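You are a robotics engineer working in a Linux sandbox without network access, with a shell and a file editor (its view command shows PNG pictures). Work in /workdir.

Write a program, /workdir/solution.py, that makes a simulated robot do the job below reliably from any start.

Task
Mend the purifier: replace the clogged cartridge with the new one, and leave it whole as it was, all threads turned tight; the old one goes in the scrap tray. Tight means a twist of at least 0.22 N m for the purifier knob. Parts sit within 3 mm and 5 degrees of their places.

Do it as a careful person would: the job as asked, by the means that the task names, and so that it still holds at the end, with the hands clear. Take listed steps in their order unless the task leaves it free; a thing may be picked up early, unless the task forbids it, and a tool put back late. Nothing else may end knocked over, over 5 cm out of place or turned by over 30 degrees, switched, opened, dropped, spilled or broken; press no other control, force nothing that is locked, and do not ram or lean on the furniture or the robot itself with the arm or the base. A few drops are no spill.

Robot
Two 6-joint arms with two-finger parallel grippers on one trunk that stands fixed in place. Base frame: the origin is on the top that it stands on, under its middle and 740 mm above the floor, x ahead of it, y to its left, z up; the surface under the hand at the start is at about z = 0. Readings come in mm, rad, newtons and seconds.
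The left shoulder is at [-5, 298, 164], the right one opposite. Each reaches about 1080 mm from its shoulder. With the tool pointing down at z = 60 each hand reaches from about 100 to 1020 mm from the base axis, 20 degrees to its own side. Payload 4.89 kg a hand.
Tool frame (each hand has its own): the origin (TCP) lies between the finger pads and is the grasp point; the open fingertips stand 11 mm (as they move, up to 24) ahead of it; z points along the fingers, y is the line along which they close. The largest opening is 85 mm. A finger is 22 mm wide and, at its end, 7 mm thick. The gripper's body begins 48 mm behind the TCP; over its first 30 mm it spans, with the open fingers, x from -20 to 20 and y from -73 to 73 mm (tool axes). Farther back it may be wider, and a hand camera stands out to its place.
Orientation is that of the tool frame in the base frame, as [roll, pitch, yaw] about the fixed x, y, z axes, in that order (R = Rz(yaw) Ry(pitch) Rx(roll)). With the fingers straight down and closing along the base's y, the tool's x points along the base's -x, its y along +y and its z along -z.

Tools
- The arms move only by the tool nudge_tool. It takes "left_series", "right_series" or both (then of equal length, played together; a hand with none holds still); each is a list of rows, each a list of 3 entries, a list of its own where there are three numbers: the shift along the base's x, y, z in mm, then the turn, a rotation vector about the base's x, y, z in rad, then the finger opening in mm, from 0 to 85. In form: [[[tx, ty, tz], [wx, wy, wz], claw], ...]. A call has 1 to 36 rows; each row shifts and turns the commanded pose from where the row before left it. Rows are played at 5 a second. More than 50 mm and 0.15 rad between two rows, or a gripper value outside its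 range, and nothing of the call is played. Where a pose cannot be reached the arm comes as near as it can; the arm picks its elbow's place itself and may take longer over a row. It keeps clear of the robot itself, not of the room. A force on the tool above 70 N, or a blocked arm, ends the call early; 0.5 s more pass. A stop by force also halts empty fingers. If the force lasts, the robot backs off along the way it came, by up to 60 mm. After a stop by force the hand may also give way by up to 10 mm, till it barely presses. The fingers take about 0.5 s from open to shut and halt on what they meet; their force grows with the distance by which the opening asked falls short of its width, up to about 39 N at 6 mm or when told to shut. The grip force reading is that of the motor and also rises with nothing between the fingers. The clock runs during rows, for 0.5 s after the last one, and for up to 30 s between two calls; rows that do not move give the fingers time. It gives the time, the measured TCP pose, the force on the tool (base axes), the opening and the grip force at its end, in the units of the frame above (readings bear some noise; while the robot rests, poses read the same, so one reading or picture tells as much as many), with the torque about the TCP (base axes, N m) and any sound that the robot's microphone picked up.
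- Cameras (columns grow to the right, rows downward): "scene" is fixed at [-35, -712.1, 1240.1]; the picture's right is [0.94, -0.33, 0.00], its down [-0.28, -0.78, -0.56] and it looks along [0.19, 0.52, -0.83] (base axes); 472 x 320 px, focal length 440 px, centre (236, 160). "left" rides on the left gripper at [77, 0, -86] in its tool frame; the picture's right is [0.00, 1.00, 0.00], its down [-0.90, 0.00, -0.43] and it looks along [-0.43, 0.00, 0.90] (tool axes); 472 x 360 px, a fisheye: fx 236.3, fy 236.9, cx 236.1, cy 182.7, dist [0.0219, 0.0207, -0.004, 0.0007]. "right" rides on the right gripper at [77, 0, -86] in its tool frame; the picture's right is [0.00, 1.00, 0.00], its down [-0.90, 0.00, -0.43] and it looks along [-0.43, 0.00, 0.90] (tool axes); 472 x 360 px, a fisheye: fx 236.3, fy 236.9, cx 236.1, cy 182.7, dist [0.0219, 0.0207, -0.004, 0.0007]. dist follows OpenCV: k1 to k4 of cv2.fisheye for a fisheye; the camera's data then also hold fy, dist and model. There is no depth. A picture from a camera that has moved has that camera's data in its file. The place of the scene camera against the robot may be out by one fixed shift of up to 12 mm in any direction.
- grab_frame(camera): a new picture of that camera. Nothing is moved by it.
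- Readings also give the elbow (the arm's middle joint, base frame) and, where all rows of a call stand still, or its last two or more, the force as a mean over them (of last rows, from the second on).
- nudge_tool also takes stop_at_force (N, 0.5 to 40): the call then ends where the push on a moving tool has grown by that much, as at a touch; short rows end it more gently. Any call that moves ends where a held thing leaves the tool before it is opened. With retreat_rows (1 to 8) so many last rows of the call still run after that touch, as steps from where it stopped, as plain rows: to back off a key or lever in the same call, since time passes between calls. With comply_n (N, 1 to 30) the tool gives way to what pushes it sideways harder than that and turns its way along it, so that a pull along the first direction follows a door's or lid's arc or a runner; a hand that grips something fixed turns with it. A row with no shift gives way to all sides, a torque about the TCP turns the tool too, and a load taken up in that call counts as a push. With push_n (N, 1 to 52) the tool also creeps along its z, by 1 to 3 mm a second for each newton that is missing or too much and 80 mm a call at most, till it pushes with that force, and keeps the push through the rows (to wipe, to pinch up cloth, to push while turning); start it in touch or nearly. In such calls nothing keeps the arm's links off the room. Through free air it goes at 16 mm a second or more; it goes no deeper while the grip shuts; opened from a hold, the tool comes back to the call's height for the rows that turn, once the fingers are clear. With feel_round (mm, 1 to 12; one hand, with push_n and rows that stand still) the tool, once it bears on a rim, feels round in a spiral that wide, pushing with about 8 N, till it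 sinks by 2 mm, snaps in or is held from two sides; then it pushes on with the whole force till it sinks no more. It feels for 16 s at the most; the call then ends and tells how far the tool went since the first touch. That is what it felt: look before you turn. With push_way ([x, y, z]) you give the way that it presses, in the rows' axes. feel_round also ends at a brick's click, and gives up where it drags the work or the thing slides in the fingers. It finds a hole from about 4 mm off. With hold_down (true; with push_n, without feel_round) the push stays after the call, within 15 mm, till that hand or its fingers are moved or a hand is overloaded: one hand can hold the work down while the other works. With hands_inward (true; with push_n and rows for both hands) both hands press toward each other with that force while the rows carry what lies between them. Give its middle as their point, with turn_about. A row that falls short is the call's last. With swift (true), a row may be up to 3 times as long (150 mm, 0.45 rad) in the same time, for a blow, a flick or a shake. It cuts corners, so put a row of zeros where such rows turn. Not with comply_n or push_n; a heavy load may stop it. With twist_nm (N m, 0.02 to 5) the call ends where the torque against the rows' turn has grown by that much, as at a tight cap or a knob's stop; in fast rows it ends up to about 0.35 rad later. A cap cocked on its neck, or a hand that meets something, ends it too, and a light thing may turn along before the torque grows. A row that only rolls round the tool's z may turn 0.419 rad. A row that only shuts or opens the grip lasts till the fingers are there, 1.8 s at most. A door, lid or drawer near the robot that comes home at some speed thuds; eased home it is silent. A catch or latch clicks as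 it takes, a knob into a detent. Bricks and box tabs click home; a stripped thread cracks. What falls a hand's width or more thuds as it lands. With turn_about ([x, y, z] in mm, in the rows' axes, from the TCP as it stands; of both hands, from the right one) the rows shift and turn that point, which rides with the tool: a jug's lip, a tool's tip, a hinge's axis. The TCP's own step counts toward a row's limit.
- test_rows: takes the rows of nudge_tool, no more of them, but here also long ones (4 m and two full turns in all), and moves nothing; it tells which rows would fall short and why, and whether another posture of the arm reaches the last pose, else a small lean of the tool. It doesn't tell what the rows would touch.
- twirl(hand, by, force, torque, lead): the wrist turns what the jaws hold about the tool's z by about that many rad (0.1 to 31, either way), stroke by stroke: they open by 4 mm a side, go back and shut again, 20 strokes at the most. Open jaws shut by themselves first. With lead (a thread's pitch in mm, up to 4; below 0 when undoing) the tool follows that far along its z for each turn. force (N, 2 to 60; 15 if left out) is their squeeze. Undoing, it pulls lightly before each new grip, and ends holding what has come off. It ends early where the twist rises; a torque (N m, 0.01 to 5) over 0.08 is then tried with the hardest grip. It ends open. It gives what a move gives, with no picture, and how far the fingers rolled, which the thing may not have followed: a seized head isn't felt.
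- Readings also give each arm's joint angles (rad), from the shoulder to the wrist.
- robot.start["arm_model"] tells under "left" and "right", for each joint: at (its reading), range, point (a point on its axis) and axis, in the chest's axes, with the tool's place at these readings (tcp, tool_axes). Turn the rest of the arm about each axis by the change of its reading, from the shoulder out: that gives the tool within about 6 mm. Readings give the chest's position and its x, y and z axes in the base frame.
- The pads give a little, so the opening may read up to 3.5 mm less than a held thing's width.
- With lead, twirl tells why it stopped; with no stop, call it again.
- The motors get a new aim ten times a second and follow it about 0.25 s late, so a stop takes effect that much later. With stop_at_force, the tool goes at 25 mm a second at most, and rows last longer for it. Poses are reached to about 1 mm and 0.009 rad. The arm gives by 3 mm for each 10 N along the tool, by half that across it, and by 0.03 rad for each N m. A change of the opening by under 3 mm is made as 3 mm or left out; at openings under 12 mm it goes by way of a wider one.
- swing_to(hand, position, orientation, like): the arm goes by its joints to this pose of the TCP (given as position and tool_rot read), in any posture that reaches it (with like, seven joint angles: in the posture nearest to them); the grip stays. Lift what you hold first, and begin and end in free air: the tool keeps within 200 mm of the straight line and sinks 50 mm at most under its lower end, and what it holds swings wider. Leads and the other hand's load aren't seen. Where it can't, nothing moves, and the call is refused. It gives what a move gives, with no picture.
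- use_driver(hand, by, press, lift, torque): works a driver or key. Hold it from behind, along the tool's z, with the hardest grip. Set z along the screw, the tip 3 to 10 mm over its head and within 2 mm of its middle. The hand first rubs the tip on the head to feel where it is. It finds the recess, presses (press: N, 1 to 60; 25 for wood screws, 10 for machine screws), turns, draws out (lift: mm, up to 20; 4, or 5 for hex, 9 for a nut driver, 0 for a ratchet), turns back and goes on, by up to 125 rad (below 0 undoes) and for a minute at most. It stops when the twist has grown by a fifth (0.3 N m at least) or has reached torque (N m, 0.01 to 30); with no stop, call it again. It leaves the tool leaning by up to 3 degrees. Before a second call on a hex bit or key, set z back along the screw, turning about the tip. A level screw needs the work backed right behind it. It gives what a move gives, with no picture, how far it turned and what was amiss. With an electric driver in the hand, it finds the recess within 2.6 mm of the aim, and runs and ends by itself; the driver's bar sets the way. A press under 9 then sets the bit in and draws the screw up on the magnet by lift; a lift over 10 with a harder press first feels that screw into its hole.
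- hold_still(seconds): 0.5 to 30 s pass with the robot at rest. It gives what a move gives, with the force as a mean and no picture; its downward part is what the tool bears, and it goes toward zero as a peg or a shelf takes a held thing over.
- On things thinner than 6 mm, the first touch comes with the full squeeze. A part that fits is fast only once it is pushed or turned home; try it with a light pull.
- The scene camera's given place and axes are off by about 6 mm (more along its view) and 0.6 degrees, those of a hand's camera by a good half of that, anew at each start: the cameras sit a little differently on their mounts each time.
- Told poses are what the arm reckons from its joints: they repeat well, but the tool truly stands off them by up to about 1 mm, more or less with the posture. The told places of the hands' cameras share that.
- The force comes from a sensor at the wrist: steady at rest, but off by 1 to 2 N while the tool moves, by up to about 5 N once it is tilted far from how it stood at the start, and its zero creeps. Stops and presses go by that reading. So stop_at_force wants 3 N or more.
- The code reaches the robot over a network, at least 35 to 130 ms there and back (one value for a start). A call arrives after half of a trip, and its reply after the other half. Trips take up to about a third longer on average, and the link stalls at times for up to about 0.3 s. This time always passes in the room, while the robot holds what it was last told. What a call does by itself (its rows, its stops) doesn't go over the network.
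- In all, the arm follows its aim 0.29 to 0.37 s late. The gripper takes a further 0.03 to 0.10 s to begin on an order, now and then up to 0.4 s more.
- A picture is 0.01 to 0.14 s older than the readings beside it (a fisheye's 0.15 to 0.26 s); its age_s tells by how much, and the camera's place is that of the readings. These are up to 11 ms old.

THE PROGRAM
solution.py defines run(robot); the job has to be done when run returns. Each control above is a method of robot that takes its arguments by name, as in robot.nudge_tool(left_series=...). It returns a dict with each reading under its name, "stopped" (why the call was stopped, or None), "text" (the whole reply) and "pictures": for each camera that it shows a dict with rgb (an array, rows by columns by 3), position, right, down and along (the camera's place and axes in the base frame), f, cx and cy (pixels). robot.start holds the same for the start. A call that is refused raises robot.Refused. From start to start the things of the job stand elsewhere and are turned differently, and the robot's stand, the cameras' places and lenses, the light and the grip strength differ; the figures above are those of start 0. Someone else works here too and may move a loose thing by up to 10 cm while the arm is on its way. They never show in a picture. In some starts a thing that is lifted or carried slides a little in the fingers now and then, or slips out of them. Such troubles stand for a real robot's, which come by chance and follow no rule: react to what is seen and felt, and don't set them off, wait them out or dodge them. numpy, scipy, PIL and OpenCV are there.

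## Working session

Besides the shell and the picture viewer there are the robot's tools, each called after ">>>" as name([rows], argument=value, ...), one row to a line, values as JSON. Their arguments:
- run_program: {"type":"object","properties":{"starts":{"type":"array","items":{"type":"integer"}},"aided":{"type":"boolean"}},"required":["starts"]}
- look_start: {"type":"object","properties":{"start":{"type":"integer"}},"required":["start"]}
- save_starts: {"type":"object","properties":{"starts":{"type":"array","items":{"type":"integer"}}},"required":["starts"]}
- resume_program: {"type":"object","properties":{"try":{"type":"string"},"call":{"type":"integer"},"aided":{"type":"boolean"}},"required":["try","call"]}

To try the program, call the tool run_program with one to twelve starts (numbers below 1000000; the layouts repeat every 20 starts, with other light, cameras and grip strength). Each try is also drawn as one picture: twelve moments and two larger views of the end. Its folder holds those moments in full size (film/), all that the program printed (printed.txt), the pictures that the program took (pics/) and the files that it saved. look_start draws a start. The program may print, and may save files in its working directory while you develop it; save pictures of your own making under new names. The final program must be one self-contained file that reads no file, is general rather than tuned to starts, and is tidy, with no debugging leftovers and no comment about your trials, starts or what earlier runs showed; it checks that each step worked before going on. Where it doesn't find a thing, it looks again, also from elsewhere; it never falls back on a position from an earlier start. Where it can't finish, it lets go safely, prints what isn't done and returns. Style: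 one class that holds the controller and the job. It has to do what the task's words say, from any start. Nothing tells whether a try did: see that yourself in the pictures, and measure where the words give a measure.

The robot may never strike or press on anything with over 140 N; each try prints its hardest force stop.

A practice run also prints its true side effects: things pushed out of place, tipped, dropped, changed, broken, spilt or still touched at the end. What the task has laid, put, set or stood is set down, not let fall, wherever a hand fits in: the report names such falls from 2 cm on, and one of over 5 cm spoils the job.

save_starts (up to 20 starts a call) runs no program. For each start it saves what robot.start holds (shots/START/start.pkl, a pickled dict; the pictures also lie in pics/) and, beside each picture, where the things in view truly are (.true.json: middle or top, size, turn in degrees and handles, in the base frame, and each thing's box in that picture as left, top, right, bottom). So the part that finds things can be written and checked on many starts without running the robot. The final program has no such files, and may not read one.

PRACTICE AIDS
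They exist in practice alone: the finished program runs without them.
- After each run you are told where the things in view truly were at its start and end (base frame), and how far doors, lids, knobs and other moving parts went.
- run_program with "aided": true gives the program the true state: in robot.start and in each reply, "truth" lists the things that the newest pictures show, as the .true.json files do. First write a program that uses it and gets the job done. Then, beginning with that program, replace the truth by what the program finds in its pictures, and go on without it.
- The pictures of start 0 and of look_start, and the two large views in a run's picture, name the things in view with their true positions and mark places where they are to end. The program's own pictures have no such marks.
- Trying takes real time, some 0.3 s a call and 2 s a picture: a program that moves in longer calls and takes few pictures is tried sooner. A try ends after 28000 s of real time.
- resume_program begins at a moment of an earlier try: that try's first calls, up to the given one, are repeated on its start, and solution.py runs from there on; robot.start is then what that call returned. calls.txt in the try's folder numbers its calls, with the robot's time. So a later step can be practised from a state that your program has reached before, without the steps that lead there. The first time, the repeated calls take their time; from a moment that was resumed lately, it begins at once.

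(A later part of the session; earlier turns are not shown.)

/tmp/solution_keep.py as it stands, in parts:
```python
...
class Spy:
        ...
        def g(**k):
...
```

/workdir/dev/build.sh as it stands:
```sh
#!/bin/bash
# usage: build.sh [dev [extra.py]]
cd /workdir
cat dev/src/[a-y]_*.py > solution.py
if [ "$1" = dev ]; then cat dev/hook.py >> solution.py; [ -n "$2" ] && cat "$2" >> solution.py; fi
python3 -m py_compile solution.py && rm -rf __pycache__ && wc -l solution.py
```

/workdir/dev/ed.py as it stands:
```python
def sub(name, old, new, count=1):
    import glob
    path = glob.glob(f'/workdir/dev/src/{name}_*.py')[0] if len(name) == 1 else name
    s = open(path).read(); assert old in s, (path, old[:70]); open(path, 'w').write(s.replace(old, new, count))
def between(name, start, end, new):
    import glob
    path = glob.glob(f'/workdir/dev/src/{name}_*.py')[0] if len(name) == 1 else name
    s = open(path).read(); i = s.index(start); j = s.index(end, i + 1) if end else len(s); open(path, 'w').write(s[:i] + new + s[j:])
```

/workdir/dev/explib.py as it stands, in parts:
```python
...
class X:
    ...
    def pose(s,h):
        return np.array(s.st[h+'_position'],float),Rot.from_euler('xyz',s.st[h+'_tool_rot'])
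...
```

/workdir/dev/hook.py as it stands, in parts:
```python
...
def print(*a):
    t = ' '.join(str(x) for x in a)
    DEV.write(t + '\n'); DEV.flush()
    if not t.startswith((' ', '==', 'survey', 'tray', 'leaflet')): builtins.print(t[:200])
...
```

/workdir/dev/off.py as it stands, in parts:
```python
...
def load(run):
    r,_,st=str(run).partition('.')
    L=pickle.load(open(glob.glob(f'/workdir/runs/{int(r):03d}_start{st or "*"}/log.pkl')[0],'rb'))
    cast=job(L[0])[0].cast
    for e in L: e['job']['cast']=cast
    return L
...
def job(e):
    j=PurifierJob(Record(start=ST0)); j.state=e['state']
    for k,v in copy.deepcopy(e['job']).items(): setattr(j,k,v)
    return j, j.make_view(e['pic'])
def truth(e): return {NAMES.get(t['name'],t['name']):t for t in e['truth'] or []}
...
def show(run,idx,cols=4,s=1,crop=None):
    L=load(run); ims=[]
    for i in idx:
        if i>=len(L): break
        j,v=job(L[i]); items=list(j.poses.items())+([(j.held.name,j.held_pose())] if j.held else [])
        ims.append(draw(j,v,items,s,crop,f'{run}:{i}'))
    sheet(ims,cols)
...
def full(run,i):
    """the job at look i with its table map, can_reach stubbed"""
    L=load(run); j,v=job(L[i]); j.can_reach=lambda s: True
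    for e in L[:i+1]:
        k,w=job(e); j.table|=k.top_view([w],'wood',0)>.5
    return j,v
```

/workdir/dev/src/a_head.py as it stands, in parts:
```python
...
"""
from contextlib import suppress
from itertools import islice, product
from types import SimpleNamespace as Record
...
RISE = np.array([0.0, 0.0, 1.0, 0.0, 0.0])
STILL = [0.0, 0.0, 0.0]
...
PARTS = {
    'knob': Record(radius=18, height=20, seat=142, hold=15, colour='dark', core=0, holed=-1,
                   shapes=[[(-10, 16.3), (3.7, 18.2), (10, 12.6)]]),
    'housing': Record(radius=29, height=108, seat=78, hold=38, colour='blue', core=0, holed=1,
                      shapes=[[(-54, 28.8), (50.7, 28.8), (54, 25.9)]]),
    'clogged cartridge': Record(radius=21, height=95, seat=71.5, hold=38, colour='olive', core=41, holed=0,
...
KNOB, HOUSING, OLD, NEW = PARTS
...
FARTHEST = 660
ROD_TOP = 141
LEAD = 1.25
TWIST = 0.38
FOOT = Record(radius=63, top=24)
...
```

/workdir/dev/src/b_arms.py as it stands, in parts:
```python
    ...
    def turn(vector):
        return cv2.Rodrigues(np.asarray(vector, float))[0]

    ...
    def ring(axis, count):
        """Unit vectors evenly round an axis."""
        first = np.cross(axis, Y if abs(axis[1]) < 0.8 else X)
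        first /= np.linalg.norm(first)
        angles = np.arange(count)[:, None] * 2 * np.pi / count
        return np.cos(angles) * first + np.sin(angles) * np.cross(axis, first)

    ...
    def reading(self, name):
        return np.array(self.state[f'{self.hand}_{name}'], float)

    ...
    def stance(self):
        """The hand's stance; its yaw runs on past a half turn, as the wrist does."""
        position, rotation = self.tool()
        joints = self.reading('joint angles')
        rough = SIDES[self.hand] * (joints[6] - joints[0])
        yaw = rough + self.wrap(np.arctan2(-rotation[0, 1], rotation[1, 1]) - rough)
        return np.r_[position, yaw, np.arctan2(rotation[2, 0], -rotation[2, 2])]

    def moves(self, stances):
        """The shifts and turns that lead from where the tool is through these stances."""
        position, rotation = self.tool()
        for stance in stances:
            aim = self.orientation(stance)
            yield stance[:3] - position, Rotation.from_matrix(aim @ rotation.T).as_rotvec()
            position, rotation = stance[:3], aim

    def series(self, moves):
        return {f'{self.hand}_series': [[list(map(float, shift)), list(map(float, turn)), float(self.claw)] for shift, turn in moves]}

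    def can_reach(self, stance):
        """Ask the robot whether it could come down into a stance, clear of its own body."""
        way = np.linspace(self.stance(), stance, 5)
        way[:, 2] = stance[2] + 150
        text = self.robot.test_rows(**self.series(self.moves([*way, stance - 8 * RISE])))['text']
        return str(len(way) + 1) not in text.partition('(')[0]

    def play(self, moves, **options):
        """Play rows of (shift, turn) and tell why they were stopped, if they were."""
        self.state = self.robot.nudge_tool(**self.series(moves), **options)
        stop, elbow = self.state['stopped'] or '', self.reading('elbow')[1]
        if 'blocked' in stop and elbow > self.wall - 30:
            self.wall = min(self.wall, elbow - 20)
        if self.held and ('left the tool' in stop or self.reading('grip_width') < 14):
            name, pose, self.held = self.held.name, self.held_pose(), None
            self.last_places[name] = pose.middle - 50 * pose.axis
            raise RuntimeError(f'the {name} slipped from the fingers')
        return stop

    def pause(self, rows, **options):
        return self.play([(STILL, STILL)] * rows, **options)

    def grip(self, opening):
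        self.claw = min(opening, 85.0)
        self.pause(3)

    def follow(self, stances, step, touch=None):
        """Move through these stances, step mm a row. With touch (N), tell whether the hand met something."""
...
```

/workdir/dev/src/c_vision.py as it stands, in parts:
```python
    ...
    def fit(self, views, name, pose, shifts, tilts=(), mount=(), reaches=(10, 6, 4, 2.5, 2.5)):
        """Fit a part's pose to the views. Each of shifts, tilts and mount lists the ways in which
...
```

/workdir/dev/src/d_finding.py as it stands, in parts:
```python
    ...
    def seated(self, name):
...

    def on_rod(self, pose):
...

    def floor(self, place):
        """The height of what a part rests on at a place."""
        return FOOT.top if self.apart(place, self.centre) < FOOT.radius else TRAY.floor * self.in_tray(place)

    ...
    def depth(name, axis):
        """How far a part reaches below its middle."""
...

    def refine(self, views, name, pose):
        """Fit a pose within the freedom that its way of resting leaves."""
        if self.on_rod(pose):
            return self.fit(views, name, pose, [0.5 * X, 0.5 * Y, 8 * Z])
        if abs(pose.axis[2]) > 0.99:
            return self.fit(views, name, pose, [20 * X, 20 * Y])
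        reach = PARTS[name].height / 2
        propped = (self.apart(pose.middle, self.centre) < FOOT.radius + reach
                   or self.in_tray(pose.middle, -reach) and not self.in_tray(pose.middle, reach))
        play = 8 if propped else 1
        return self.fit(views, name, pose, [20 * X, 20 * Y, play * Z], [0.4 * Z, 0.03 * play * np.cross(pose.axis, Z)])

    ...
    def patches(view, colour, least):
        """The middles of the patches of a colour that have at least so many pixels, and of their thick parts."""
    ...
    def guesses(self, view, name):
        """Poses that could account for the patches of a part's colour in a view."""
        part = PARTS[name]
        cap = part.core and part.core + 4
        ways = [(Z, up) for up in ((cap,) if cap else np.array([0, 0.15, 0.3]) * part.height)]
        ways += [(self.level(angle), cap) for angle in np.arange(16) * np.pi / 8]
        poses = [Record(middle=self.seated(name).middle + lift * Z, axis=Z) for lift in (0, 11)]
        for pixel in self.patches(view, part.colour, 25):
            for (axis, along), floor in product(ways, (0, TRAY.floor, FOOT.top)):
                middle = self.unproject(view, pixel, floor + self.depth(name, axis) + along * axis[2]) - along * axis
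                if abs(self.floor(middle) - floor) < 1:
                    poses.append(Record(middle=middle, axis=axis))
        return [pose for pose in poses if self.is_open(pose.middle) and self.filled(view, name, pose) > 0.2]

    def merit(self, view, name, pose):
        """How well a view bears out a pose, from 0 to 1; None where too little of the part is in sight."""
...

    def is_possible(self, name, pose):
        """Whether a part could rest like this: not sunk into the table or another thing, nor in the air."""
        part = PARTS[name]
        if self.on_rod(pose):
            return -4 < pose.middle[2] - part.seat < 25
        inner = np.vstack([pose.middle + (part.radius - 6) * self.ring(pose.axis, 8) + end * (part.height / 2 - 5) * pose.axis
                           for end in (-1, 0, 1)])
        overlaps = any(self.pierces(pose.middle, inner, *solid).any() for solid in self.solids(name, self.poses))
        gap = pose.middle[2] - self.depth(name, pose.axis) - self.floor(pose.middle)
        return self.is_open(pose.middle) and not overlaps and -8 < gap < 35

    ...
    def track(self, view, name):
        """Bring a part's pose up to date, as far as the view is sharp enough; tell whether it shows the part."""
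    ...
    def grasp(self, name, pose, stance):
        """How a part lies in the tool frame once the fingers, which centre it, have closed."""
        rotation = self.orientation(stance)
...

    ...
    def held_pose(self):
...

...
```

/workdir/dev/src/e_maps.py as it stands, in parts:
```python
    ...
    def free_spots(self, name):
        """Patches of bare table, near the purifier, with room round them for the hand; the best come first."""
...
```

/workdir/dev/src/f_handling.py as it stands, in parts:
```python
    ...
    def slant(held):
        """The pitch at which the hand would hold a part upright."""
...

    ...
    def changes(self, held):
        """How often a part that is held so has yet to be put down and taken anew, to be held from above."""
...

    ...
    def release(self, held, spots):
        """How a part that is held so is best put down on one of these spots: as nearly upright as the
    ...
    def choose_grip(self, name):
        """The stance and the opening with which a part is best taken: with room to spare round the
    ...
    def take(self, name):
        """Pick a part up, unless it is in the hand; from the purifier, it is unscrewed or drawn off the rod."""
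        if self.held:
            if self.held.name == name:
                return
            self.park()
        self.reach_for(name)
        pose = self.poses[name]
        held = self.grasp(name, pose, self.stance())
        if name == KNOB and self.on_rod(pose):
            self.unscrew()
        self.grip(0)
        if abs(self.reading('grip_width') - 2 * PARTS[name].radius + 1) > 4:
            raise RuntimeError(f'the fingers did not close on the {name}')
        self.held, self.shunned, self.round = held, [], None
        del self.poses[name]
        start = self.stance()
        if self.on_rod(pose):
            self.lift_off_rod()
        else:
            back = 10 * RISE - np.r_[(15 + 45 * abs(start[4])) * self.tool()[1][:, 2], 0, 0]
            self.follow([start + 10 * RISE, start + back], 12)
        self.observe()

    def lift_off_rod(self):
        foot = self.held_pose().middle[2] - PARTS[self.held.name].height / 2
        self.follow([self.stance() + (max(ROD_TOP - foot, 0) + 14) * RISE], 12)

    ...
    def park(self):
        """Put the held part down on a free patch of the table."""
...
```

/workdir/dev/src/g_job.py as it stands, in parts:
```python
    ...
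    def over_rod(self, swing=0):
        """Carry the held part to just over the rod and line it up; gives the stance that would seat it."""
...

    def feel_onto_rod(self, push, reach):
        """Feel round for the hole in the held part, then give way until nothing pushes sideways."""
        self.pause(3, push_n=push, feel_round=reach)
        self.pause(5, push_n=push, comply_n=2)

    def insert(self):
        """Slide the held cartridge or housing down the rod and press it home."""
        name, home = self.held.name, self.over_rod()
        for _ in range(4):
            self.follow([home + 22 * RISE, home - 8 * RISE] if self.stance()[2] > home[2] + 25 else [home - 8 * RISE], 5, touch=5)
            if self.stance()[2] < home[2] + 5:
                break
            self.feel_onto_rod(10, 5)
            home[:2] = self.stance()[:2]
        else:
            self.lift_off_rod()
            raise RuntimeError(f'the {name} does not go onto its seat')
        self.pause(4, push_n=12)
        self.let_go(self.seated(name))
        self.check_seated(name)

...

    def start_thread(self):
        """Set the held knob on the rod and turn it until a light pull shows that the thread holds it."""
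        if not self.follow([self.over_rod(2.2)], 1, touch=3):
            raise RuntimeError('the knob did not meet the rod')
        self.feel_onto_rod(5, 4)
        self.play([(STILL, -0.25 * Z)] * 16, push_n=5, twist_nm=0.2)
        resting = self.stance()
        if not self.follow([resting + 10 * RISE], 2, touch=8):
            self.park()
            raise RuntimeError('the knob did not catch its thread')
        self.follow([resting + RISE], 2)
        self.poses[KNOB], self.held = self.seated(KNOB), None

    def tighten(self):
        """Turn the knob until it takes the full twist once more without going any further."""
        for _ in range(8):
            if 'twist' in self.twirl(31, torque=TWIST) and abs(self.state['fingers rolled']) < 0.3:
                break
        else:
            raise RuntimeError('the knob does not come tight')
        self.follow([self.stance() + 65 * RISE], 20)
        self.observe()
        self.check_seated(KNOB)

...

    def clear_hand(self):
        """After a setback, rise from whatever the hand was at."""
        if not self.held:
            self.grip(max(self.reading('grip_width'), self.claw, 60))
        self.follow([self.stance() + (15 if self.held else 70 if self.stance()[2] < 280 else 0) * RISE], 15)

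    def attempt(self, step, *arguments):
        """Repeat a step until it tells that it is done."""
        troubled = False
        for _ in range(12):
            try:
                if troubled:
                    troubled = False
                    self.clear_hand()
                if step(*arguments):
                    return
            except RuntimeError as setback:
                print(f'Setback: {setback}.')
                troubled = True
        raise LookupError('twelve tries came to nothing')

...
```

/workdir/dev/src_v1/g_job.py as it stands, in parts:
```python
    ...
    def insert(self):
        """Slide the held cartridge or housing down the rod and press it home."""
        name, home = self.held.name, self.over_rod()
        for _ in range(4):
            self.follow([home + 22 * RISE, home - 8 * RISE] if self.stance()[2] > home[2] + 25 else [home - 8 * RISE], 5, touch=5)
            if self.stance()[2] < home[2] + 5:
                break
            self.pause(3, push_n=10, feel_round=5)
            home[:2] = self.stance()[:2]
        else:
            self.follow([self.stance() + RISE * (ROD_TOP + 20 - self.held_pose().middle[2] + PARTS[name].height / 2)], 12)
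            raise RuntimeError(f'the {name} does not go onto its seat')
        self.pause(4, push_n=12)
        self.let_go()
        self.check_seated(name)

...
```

```bash
cd /workdir && grep -n -A25 "STEP screw_on" runs/024_start53/dev.txt | cut -c1-260 | tail -40; echo; grep -h "feel_round" runs/02[1-4]_*/dev.txt | grep "'push_n': 5" | cut -c1-260 | head -40
```

```text
76:== STEP screw_on t 419.9
77-   grip knob ([184.0, -29.0, 25.0], [-0.96, 0.0], 63.2) tests 1 cpu 0.0
78-   #162 look 36 t426 at [185.  -28.4 140.4  -1.    0. ] w 63.2
79-     seen knob [184.8 -29.7  10. ] ax [  0   0 100] agr 1.00/1.00 fill 1.00 | err [ 0.8 -1.7  0. ] tilt 0 hole 0.93
80-   #163 t431 nudge_tool {'stop_at_force': 7} [184.3 -30.   25.3] F [0.3, 0.7, 0.5] T 0.01 w 63.2  | 
81-   #172 look 38 t439 at [186.1 -30.6  49.7  -1.    0. ] w 33.7
82-     HELD [ 0.5 -0.  15.3] knob [185.8 -30.2  34.4] ax [  1  -1 100] agr 0.88/0.58 fill 1.00 | err [ 1.8 -2.2  0.4] tilt 0 true in hand [ 3.3 -0.3 15.7]
83-FORCED DROP knob at [220.8 -65.7 143.1]
84-Setback: the knob slipped from the fingers.
85-   #178 look 39 t450 at [225.3 -70.2 339.5  -1.   -0. ] w 60.5
86-     NEWPOSE knob [213.6 -62.   10. ] ax [  0   0 100] agr 1.00/1.00 fill 1.00 | err [ 0.6 -1.   0. ] tilt 0
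87-   grip knob ([214.0, -62.0, 25.0], [-0.96, 0.0], 63.2) tests 1 cpu 0.0
88-   #183 look 40 t456 at [214.4 -62.6 140.2  -1.    0. ] w 63.2
89-     seen knob [213.9 -62.3  10. ] ax [  0   0 100] agr 1.00/1.00 fill 1.00 | err [ 0.9 -1.3  0. ] tilt 0 hole 0.95
90-   #184 t461 nudge_tool {'stop_at_force': 7} [214.1 -63.   25.4] F [0.1, 0.0, 0.2] T 0.03 w 63.2  | 
91-   #192 look 42 t468 at [214.9 -63.1  48.8  -1.   -0. ] w 34.0
92-     HELD [ 0.5 -0.  14.2] knob [214.6 -62.7  34.6] ax [  0  -1 100] agr 0.93/0.58 fill 1.00 | err [ 0.6 -1.7 -0.4] tilt 0 true in hand [ 2.3  0.5 13.8]
93-   #198 look 43 t478 at [ 285.8 -130.7  177.3    1.2   -0. ] w 34.0
94-     HELD [ 1.9 -0.  14.8] knob [ 285.2 -132.4  162.4] ax [  0   0 100] agr 0.82/0.58 fill 1.00 | err [ 0.2  0.6 -0.6] tilt 0 true in hand [ 2.5 -0.  14.3]
95-   #203 look 44 t481 at [ 286.  -129.6  177.8    1.2    0. ] w 34.0
96-     HELD [ 2.3 -0.  13.7] knob [ 285.2 -131.8  164.1] ax [  0   0 100] agr 0.89/0.57 fill 1.00 | err [0.2 0.2 0.1] tilt 0 true in hand [ 2.6  0.2 13.8]
97-   #204 t485 nudge_tool {'stop_at_force': 3} [ 286.4 -129.2  165. ] F [0.1, -0.1, 0.6] T 0.01 w 34.0  | stopped in row 16 (left hand): touch
98-   #205 t489 nudge_tool {'push_n': 5, 'feel_round': 4} [ 284.6 -130.9  163.1] F [3.4, -1.4, 0.2] T 0.0 w 33.7  | stopped in row 3 (left hand): the force on the tool passed its limit at 70 N (the readings are from after the stop)
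99-   #206 t491 nudge_tool {'push_n': 5, 'comply_n': 2} [ 284.6 -130.9  163.1] F [-0.4, 0.7, 5.3] T 0.03 w 33.7  | 
100-   #207 t495 nudge_tool {'push_n': 5, 'twist_nm': 0.2} [ 286.2 -129.3  162.4] F [4.9, 5.6, 5.1] T 0.05 w 33.7  | 
101-   #208 t496 nudge_tool {'stop_at_force': 8} [ 286.2 -129.3  162.4] F [5.0, 2.6, 2.1] T -0.01 w 33.7  | stopped in row 4 (left hand): touch

   #278 t595 nudge_tool {'push_n': 5, 'feel_round': 4} [ 285.8 -128.7  165.7] F [5.2, -16.1, 0.9] T 0.01 w 33.4  | 
   #320 t633 nudge_tool {'push_n': 5, 'feel_round': 4} [185.2 -78.2 164.7] F [-0.6, 0.4, 0.1] T 0.01 w 35.6  | stopped in row 3 (left hand): it sank and bears again, or is held from two sides
   #192 t502 nudge_tool {'push_n': 5, 'feel_round': 4} [285.4 -79.2 164.1] F [-1.0, 0.9, 0.8] T -0.01 w 34.6  | stopped in row 3 (left hand): it sank and bears again, or is held from two sides
   #274 t615 nudge_tool {'push_n': 5, 'feel_round': 4} [285.3 -79.1 164.7] F [-0.4, 0.5, -0.6] T 0.01 w 33.6  | stopped in row 3 (left hand): it sank and bears again, or is held from two sides
   #240 t541 nudge_tool {'push_n': 5, 'feel_round': 4} [285.4 -28.9 164.4] F [0.6, -1.7, 1.0] T 0.01 w 35.6  | stopped in row 3 (left hand): it sank and bears again, or is held from two sides
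   #240 t539 nudge_tool {'push_n': 5, 'feel_round': 4} [284.9 -29.9 164.2] F [-1.3, -0.2, -0.4] T -0.02 w 35.2  | stopped in row 3 (left hand): it sank and bears again, or is held from two sides
   #304 t670 nudge_tool {'push_n': 5, 'feel_round': 4} [234.3 -79.1 165.4] F [0.5, -0.2, -0.3] T -0.01 w 33.6  | 
   #325 t713 nudge_tool {'push_n': 5, 'feel_round': 4} [284.8 -79.3 164.4] F [0.4, -0.7, 1.1] T -0.01 w 35.3  | stopped in row 3 (left hand): it sank and bears again, or is held from two sides
   #193 t474 nudge_tool {'push_n': 5, 'feel_round': 4} [ 234.9 -130.2  164.4] F [-0.7, 0.1, 1.5] T -0.01 w 33.6  | stopped in row 3 (left hand): it sank and bears again, or is held from two sides
   #179 t479 nudge_tool {'push_n': 5, 'feel_round': 4} [234.5 -78.2 166.9] F [4.0, -6.7, -1.5] T 0.0 w 33.6  | 
   #175 t441 nudge_tool {'push_n': 5, 'feel_round': 4} [ 185.6 -128.8  164.3] F [0.0, -0.1, 0.5] T 0.04 w 33.5  | stopped in row 3 (left hand): it sank and bears again, or is held from two sides
   #317 t639 nudge_tool {'push_n': 5, 'feel_round': 4} [ 235.4 -129.5  164.6] F [-0.5, -0.7, -0.3] T 0.01 w 33.7  | stopped in row 3 (left hand): it sank and bears again, or is held from two sides
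   #283 t629 nudge_tool {'push_n': 5, 'feel_round': 4} [235.3 -78.9 163.9] F [-0.3, 1.0, 0.6] T 0.0 w 33.6  | stopped in row 3 (left hand): it sank and bears again, or is held from two sides
   #276 t619 nudge_tool {'push_n': 5, 'feel_round': 4} [285.1 -78.9 164.4] F [-0.1, 0.7, 1.6] T -0.05 w 33.6  | stopped in row 3 (left hand): it sank and bears again, or is held from two sides
   #270 t613 nudge_tool {'push_n': 5, 'feel_round': 4} [285.6 -28.1 164.5] F [-1.0, 0.2, 0.8] T 0.0 w 33.7  | stopped in row 3 (left hand): it sank and bears again, or is held from two sides
   #255 t577 nudge_tool {'push_n': 5, 'feel_round': 4} [ 285.9 -127.3  164.6] F [1.0, -18.0, 6.7] T 0.03 w 33.6  | 
   #205 t489 nudge_tool {'push_n': 5, 'feel_round': 4} [ 284.6 -130.9  163.1] F [3.4, -1.4, 0.2] T 0.0 w 33.7  | stopped in row 3 (left hand): the force on the tool passed its limit at 70 N (the readings are from after the stop)
   #187 t493 nudge_tool {'push_n': 5, 'feel_round': 4} [236.  -77.7 164.7] F [-0.7, -0.1, 1.2] T 0.03 w 33.5  | stopped in row 3 (left hand): it sank and bears again, or is held from two sides
   #327 t655 nudge_tool {'push_n': 5, 'feel_round': 4} [235.  -28.8 164.8] F [-0.2, -0.1, 0.7] T 0.01 w 33.5  | stopped in row 3 (left hand): it sank and bears again, or is held from two sides
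```

```bash
cd /workdir && ls runs | tail -5; cut -c1-400 runs/025*/printed.txt | head -30; tail -30 solution.py
```

```text
024_start51
024_start53
024_start57
024_start59
025_start49
0 left hand would fall short: row 10, 11, 12, 13, 14, 15, 16, 17 (row 10: the arm would meet the robot's body; short by 5.0 mm and 0.0 rad; no clear posture reaches the last pose from here; it does with the tool turned by [0.087, 0.244, -0.07] rad about the base axes)
40 left hand would fall short: row 10, 11, 12, 13, 14, 15, 16, 17 (row 10: the arm would meet the robot's body; short by 5.0 mm and 0.0 rad; no clear posture reaches the last pose from here; it does with the tool turned by [0.087, 0.244, -0.07] rad about the base axes)
62 left hand would fall short: row 10, 11, 12, 13, 14, 15, 16, 17 (row 10: the arm would meet the robot's body; short by 5.0 mm and 0.0 rad; no clear posture reaches the last pose from here; it does with the tool turned by [0.087, 0.244, -0.07] rad about the base axes)
85 left hand would fall short: row 10, 11, 12, 13, 14, 15, 16, 17 (row 10: the arm would meet the robot's body; short by 5.0 mm and 0.0 rad; no clear posture reaches the last pose from here; it does with the tool turned by [0.087, 0.244, -0.07] rad about the base axes)
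-0.3 every row is in reach
-0.15 every row is in reach
0.15 left hand would fall short: row 7, 8, 9, 10, 11, 12, 13, 14, 15, 16, 17 (row 7: the arm would meet the robot's body; short by 6.0 mm and 0.0 rad; no clear posture reaches the last pose from here; it does with the tool turned by [0.035, 0.244, -0.07] rad about the base axes)
0.3 left hand would fall short: row 6, 7, 8, 9, 10, 11, 12, 13, 14, 15, 16, 17 (row 6: the arm would meet the robot's body; short by 7.0 mm and 0.0 rad; no clear posture reaches the last pose from here; it does with the tool turned by [0.0, 0.244, -0.07] rad about the base axes)
{'stopped': None, 'text': "left hand would fall short: row 2 (row 2: the arm would meet the robot's body; short by 73.0 mm and 0.0 rad; no clear posture reaches the last pose from here; it does with the tool turned by [0.087, 0.244, -0.07] rad about the base axes)", 'left hand would fall short': "row 2 (row 2: the arm would meet the robot's body; short by 73.0 mm and 0.0 rad; no clear posture reac
                 ('screw the knob tight', self.screw_on),
                 ('look the work over', self.look_over)]
        try:
            while steps:
                self.attempt(*steps[0][1:])
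                steps.pop(0)
            print('The purifier is mended.')
        except (LookupError, self.robot.Refused) as reason:
            self.leave_safely()
            print(f'Stopped: {reason}. Not done: {", ".join(step[0] for step in steps)}.')


def run(robot):
    PurifierJob(robot).run()


def run(robot):
    j = PurifierJob(robot); j.fold_away('right')
    j.follow([np.array([400, 300, 340, -1.0, 0])], 45)
    j.follow([np.array([330, 347, 240, -1.89, -0.29])], 45)
    s = np.array([265.4, 347, 109, -1.89, -0.29])
    for claw in (0, 40, 62, 85):
        j.claw = claw
        way = [s + h * RISE for h in range(150, -20, -10)]
        print(claw, robot.test_rows(**j.series(j.moves(way)))['text'][:500])
    j.claw = 62
    for d in (-0.3, -0.15, 0.15, 0.3):
        way = [s + h * RISE + [0, 0, 0, d, 0] for h in range(150, -20, -10)]
        print(d, robot.test_rows(**j.series(j.moves(way)))['text'][:300])
    print(robot.test_rows(**j.series(j.moves([s + 150 * RISE, s - 8 * RISE]))))
```

```bash
cd /workdir && grep -n "FORCED\|Setback\|MISSED\|look \|STEP" runs/024_start47/dev.txt | cut -c1-200 | sed -n 1,50p
```

```text
2:== STEP survey t 0.0
6:== STEP set_aside knob t 63.0
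8:   #39 look 11 t69 at [184.1 -81.  222.2  -1.1  -0. ] w 63.2
15:   #49 look 13 t276 at [184.8 -79.9 185.2   1.5   0. ] w 33.5
18:   #53 look 14 t283 at [263.9  40.4  62.5  -1.1   0. ] w 33.5
21:   #58 look 15 t292 at [263.5  39.5  95.7  -1.1   0. ] w 56.5
23:== STEP set_aside housing t 291.6
25:   #63 look 16 t297 at [185.5 -81.8 181.5  -1.1  -0. ] w 85.2
28:   #73 look 18 t311 at [184.3 -80.6 246.6  -1.1  -0. ] w 57.5
31:   #77 look 19 t316 at [ 147.9 -243.9  130.5   -1.1   -0. ] w 57.5
34:   #82 look 20 t324 at [ 147.9 -243.   161.5   -1.1   -0. ] w 78.8
36:== STEP scrap t 323.6
38:   #93 look 21 t330 at [182.6 -78.1 172.5  -1.1  -0.3] w 69.5
41:   #101 look 23 t341 at [182.6 -77.3 238.4  -1.1  -0.3] w 41.2
44:FORCED DROP clogged cartridge at [182.6 -77.3 251.4]
46:Setback: the clogged cartridge slipped from the fingers.
47:   #108 look 24 t350 at [187.  -65.1 340.   -1.   -0. ] w 60.5
50:   #119 look 25 t356 at [183.  -77.4 172.5  -1.1  -0.3] w 69.2
53:   #129 look 27 t369 at [181.8 -76.9 239.4  -1.1  -0.3] w 41.2
56:   #133 look 28 t378 at [201.3 280.7 122.5   2.1  -0.3] w 41.2
59:   #138 look 29 t386 at [202.1 280.2 158.7   2.1  -0.3] w 62.5
61:== STEP put_in new cartridge t 386.3
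63:   #143 look 30 t395 at [ 261.8 -171.2  149.2    0.5   -0.3] w 69.5
66:   #153 look 32 t408 at [ 253.5 -175.8  121.5    0.5   -0.3] w 41.2
69:   #157 look 33 t416 at [355.1  10.  122.7  -1.1  -0.3] w 41.2
72:   #162 look 34 t424 at [355.    9.7 154.8  -1.1  -0.3] w 62.5
75:   #167 look 35 t428 at [356.6   7.7 150.6  -1.1  -0. ] w 69.5
78:   #174 look 37 t437 at [355.5   7.1 110.1  -1.1   0. ] w 41.2
80:   #178 look 38 t443 at [185.  -80.9 238.4  -1.1   0. ] w 41.2
84:   #184 look 39 t456 at [184.7 -80.8 175.1  -1.1   0. ] w 62.5
86:== STEP put_in housing t 456.3
88:   #189 look 40 t462 at [ 147.8 -243.4  157.1   -1.1   -0. ] w 85.2
91:   #197 look 42 t472 at [ 147.6 -243.7  116.3   -1.1   -0. ] w 57.2
93:FORCED DROP housing at [184.7 -80.6 261.4]
94:Setback: the housing slipped from the fingers.
95:   #203 look 43 t483 at [184.8 -80.3 340.2  -1.1  -0. ] w 60.8
96:     MISSED housing [174.0, -115.0, 142.0] 47
97:   #206 look 44 t488 at [ 430.5 -110.2  339.9   -0.8    0. ] w 60.8
100:   #211 look 45 t496 at [  90.2 -164.1  140.1   -2.1    0. ] w 85.2
101:     MISSED housing [163.0, -114.0, 142.0] 50
102:   #214 look 46 t501 at [ 219.5 -330.6  340.    -1.2    0. ] w 85.2
103:     MISSED housing [163.0, -114.0, 142.0] 50
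104:   #217 look 47 t508 at [429.8 109.2 340.7  -0.4  -0. ] w 85.2
105:     MISSED housing [163.0, -114.0, 142.0] 50
106:   #220 look 48 t515 at [ 429.4 -330.   218.9   -0.9    0. ] w 85.2
107:     MISSED housing [163.0, -114.0, 142.0] 50
108:   #223 look 49 t525 at [430.1 328.9 341.4   0.1  -0. ] w 85.2
109:     MISSED housing [163.0, -114.0, 142.0] 50
110:   #226 look 50 t532 at [185.2 -78.5 339.    0.5   0. ] w 85.2
111:     MISSED housing [163.0, -114.0, 142.0] 50
```

```bash
cd /workdir && sed -n 93,103p runs/024_start47/dev.txt | cut -c1-250; cd dev && python3 -c "
from off import *
show('24.47',[43,44,45,46,47,50],3)
"
```

```text
FORCED DROP housing at [184.7 -80.6 261.4]
Setback: the housing slipped from the fingers.
   #203 look 43 t483 at [184.8 -80.3 340.2  -1.1  -0. ] w 60.8
     MISSED housing [174.0, -115.0, 142.0] 47
   #206 look 44 t488 at [ 430.5 -110.2  339.9   -0.8    0. ] w 60.8
     NEWPOSE housing [  95.6 -157.1   38.1] ax [-46 -82  35] agr 0.49/0.72 fill 1.00 | err [ -78.4  -42.1 -103.9] tilt 47
   grip housing ([91.0, -165.0, 51.0], [-2.08, 0.0], 85) tests 1 cpu 0.0
   #211 look 45 t496 at [  90.2 -164.1  140.1   -2.1    0. ] w 85.2
     MISSED housing [163.0, -114.0, 142.0] 50
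   #214 look 46 t501 at [ 219.5 -330.6  340.    -1.2    0. ] w 85.2
     MISSED housing [163.0, -114.0, 142.0] 50
```

View /tmp/m.png

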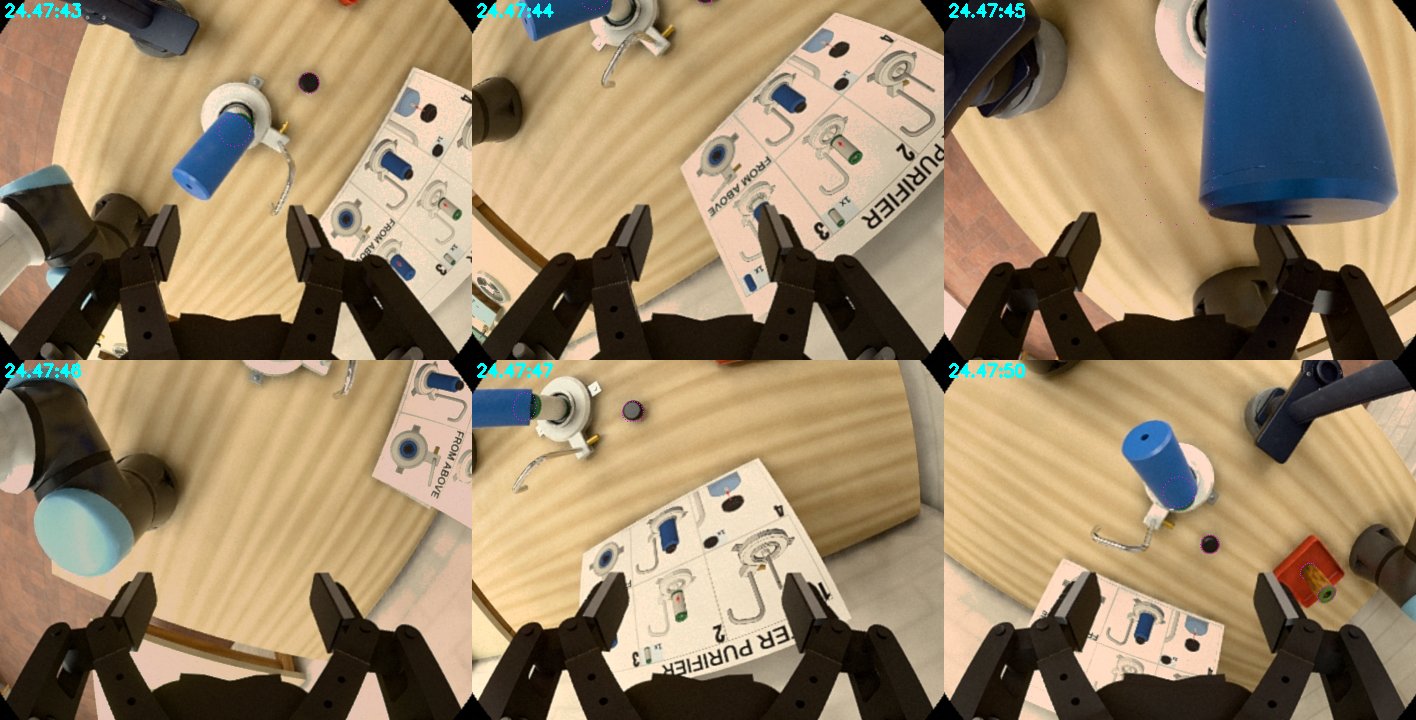

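```bash
cd /workdir/dev && cp -r src src_v3 && python3 - <<'E'
from ed import *
sub('a','''from contextlib import suppress
''','''import re
from contextlib import suppress
''')
between('b','    def can_reach(self, stance):','    def play(self','''    def shortfalls(self, stances):
        """Ask the robot which of these stances, counted from 1, it could not take, as for its own body."""
        text = self.robot.test_rows(**self.series(self.moves(stances)))['text']
        return [int(row) for row in re.findall(r'\\d+', text.partition('(')[0])]

    def can_reach(self, stance):
        """Whether the arm could come down into a stance, with some play."""
        way = np.linspace(self.stance(), stance, 5)
        way[:, 2] = stance[2] + 150
        near = [stance + [0, 0, height, swing, 0] for height in (70, -8) for swing in (-0.15, 0.15)]
        return max(self.shortfalls([*way, *near]), default=0) <= len(way)

''')
between('g','    def clear_hand(self):','    def attempt(self','''    def clear_hand(self):
        """After a setback, rise from whatever the hand was at, turning a little if the arm is in its own way."""
        if not self.held:
            self.grip(max(self.reading('grip_width'), self.claw, 60))
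        risen = self.stance() + (15 if self.held else 70 if self.stance()[2] < 280 else 0) * RISE
        turned = (risen + [0, 0, 0, swing, 0] for swing in (0, 0.2, -0.2, 0.4, -0.4))
        self.follow([next((stance for stance in turned if not self.shortfalls([stance])), risen)], 15)

''')
between('g','    def feel_onto_rod(self','    def insert(self','')
sub('g','''            self.feel_onto_rod(10, 5)
''','''            self.pause(3, push_n=10, feel_round=5)
            self.pause(5, push_n=10, comply_n=2)
''')
between('g','    def start_thread(self):','    def tighten(self','''    def catches_thread(self, feel):
        """Set the held knob on the rod and turn it; tell whether it then withstands a light pull."""
        if not self.follow([self.over_rod(2.2)], 1, touch=3):
            raise RuntimeError('the knob did not meet the rod')
        if feel:
            self.pause(3, push_n=5, feel_round=4)
        self.pause(5, push_n=5, comply_n=2)
        self.play([(STILL, -0.25 * Z)] * 16, push_n=5, twist_nm=0.2)
        resting = self.stance()
        if caught := self.follow([resting + 10 * RISE], 2, touch=8):
            self.follow([resting + RISE], 2)
        return caught

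    def start_thread(self):
        if not (self.catches_thread(feel=False) or self.catches_thread(feel=True)):
            self.park()
            raise RuntimeError('the knob did not catch its thread')
        self.poses[KNOB], self.held = self.seated(KNOB), None

''')
# hanging housing
sub('d','''    def floor(self, place):''','''    def hangs(self, name, pose):
        """Whether the housing hangs at a slant, with its open end caught on the rod."""
        mouth = pose.middle - PARTS[name].height / 2 * pose.axis
        return name == HOUSING and not self.on_rod(pose) and np.linalg.norm(mouth - self.centre - SNAG * Z) < 25

    def floor(self, place):''')
sub('d','''        if abs(pose.axis[2]) > 0.99:
            return self.fit(views, name, pose, [20 * X, 20 * Y])
''','''        if self.hangs(name, pose):
            return self.fit(views, name, pose, 8 * np.eye(3), [0.2 * X, 0.2 * Y, 0.2 * Z])
        if abs(pose.axis[2]) > 0.99:
            return self.fit(views, name, pose, [20 * X, 20 * Y])
''')
sub('d','''        for pixel in self.patches(view, part.colour, 25):
''','''        for tilt, side in product((0.5, 0.85) if name == HOUSING else (), self.ring(Z, 12)):
            axis = self.turn(tilt * side) @ Z
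            poses.append(Record(middle=self.centre + SNAG * Z + part.height / 2 * axis, axis=axis))
        for pixel in self.patches(view, part.colour, 25):
''')
sub('d','''            return -4 < pose.middle[2] - part.seat < 25
''','''            return -4 < pose.middle[2] - part.seat < 25
        if self.hangs(name, pose):
            return True
''')
sub('a','''ROD_TOP = 141
''','''ROD_TOP = 141
SNAG = 108
''')
sub('f','''        if self.on_rod(pose):
            self.lift_off_rod()''','''        if self.on_rod(pose) or self.hangs(name, pose):
            self.lift_off_rod()''')
sub('f','''        foot = self.held_pose().middle[2] - PARTS[self.held.name].height / 2
''','''        pose = self.held_pose()
        foot = pose.middle[2] - self.depth(self.held.name, pose.axis)
''')
E
cat > /tmp/t.py <<'E'
from off import *
import time
L=load('24.47'); ims=[]
for i in (43,44,45,47,50,51,52,53):
    if i>=len(L): break
    j,v=job(L[i]); j.poses.pop(HOUSING,None); t=time.time()
    ok=j.track(v,HOUSING); p=j.poses.get(HOUSING)
    print(i,ok,p and (p.middle,p.axis,round(j.merit(v,HOUSING,p),2),j.hangs(HOUSING,p)),truth(L[i]).get(HOUSING,{}).get('centre'),round(time.time()-t,2))
    if p and i in (43,50):
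        k,_=full('24.47',i); k.poses[HOUSING]=p; g=k.choose_grip(HOUSING); print('   grip',g and (g.stance,g.opening))
        if g:
            h=k.grasp(HOUSING,p,g.stance); print('   slant',k.slant(h),k.changes(h), h.middle); del k.poses[HOUSING]; k.held=h
            r=k.release(h,list(k.free_spots(HOUSING))); print('   release',r and (r.stance,r.pose))
E
PYTHONPATH=. python3 /tmp/t.py
```

```text
Traceback (most recent call last):
  File "/tmp/t.py", line 1, in <module>
    from off import *
  File "/workdir/dev/off.py", line 1, in <module>
    import sys,pickle,glob,copy,numpy as np,cv2
ModuleNotFoundError: No module named 'cv2'
```

```bash
cd /workdir/dev && echo $PYTHONPATH; cp /tmp/t.py t_hang.py && python3 t_hang.py
```

```text
43 True (array([ 173.2 , -116.33,  139.29]), array([-0.22, -0.7 ,  0.68]), np.float64(0.99), np.True_) [174.0, -115.0, 142.0] 0.33
   grip (array([ 164.93, -142.73,  165.33,   -1.87,    0.8 ]), 85)
   slant -0.021387828342235213 0 [ 0.6  -0.   37.99]
   release (array([ 155.9 , -243.81,   91.99,   -1.06,   -0.02]), namespace(middle=array([ 156., -244.,   54.]), axis=array([ 0., -0.,  1.])))
44 True (array([ 172.33, -114.59,  139.93]), array([-0.21, -0.69,  0.69]), np.float64(0.87), np.True_) [174.0, -115.0, 142.0] 0.3
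45 True (array([ 163.06, -115.26,  141.73]), array([-0.44, -0.63,  0.65]), np.float64(0.65), np.True_) [163.0, -114.0, 142.0] 0.39
47 True (array([ 159.54, -115.31,  139.31]), array([-0.4 , -0.58,  0.71]), np.float64(0.9), np.True_) [163.0, -114.0, 142.0] 0.32
50 True (array([ 162.39, -113.95,  140.08]), array([-0.43, -0.63,  0.64]), np.float64(0.99), np.True_) [163.0, -114.0, 142.0] 0.28
   grip (array([ 150.55, -131.27,  164.75,    0.97,   -0.3 ]), 85)
   slant 0.5730094993008493 1 [-12.76   0.    29.77]
   release (array([ 158.63, -248.74,   85.93,   -1.06,    0.57]), namespace(middle=array([ 156., -244.,   54.]), axis=array([ 0., -0.,  1.])))
51 True (array([ 159.59, -111.61,  138.15]), array([-0.45, -0.62,  0.64]), np.float64(0.92), np.True_) [163.0, -114.0, 142.0] 0.31
52 True (array([144.54, -83.23, 141.26]), array([-0.76, -0.03,  0.65]), np.float64(0.81), np.True_) [145.0, -82.0, 142.0] 0.28
53 True (array([ 157.19, -105.93,  141.38]), array([-0.53, -0.52,  0.67]), np.float64(0.94), np.True_) [158.0, -107.0, 142.0] 0.27
```

```bash
cd /workdir && rm dev/t_hang.py && dev/build.sh dev dev/x_drop.py
```

```text
1435 solution.py
```

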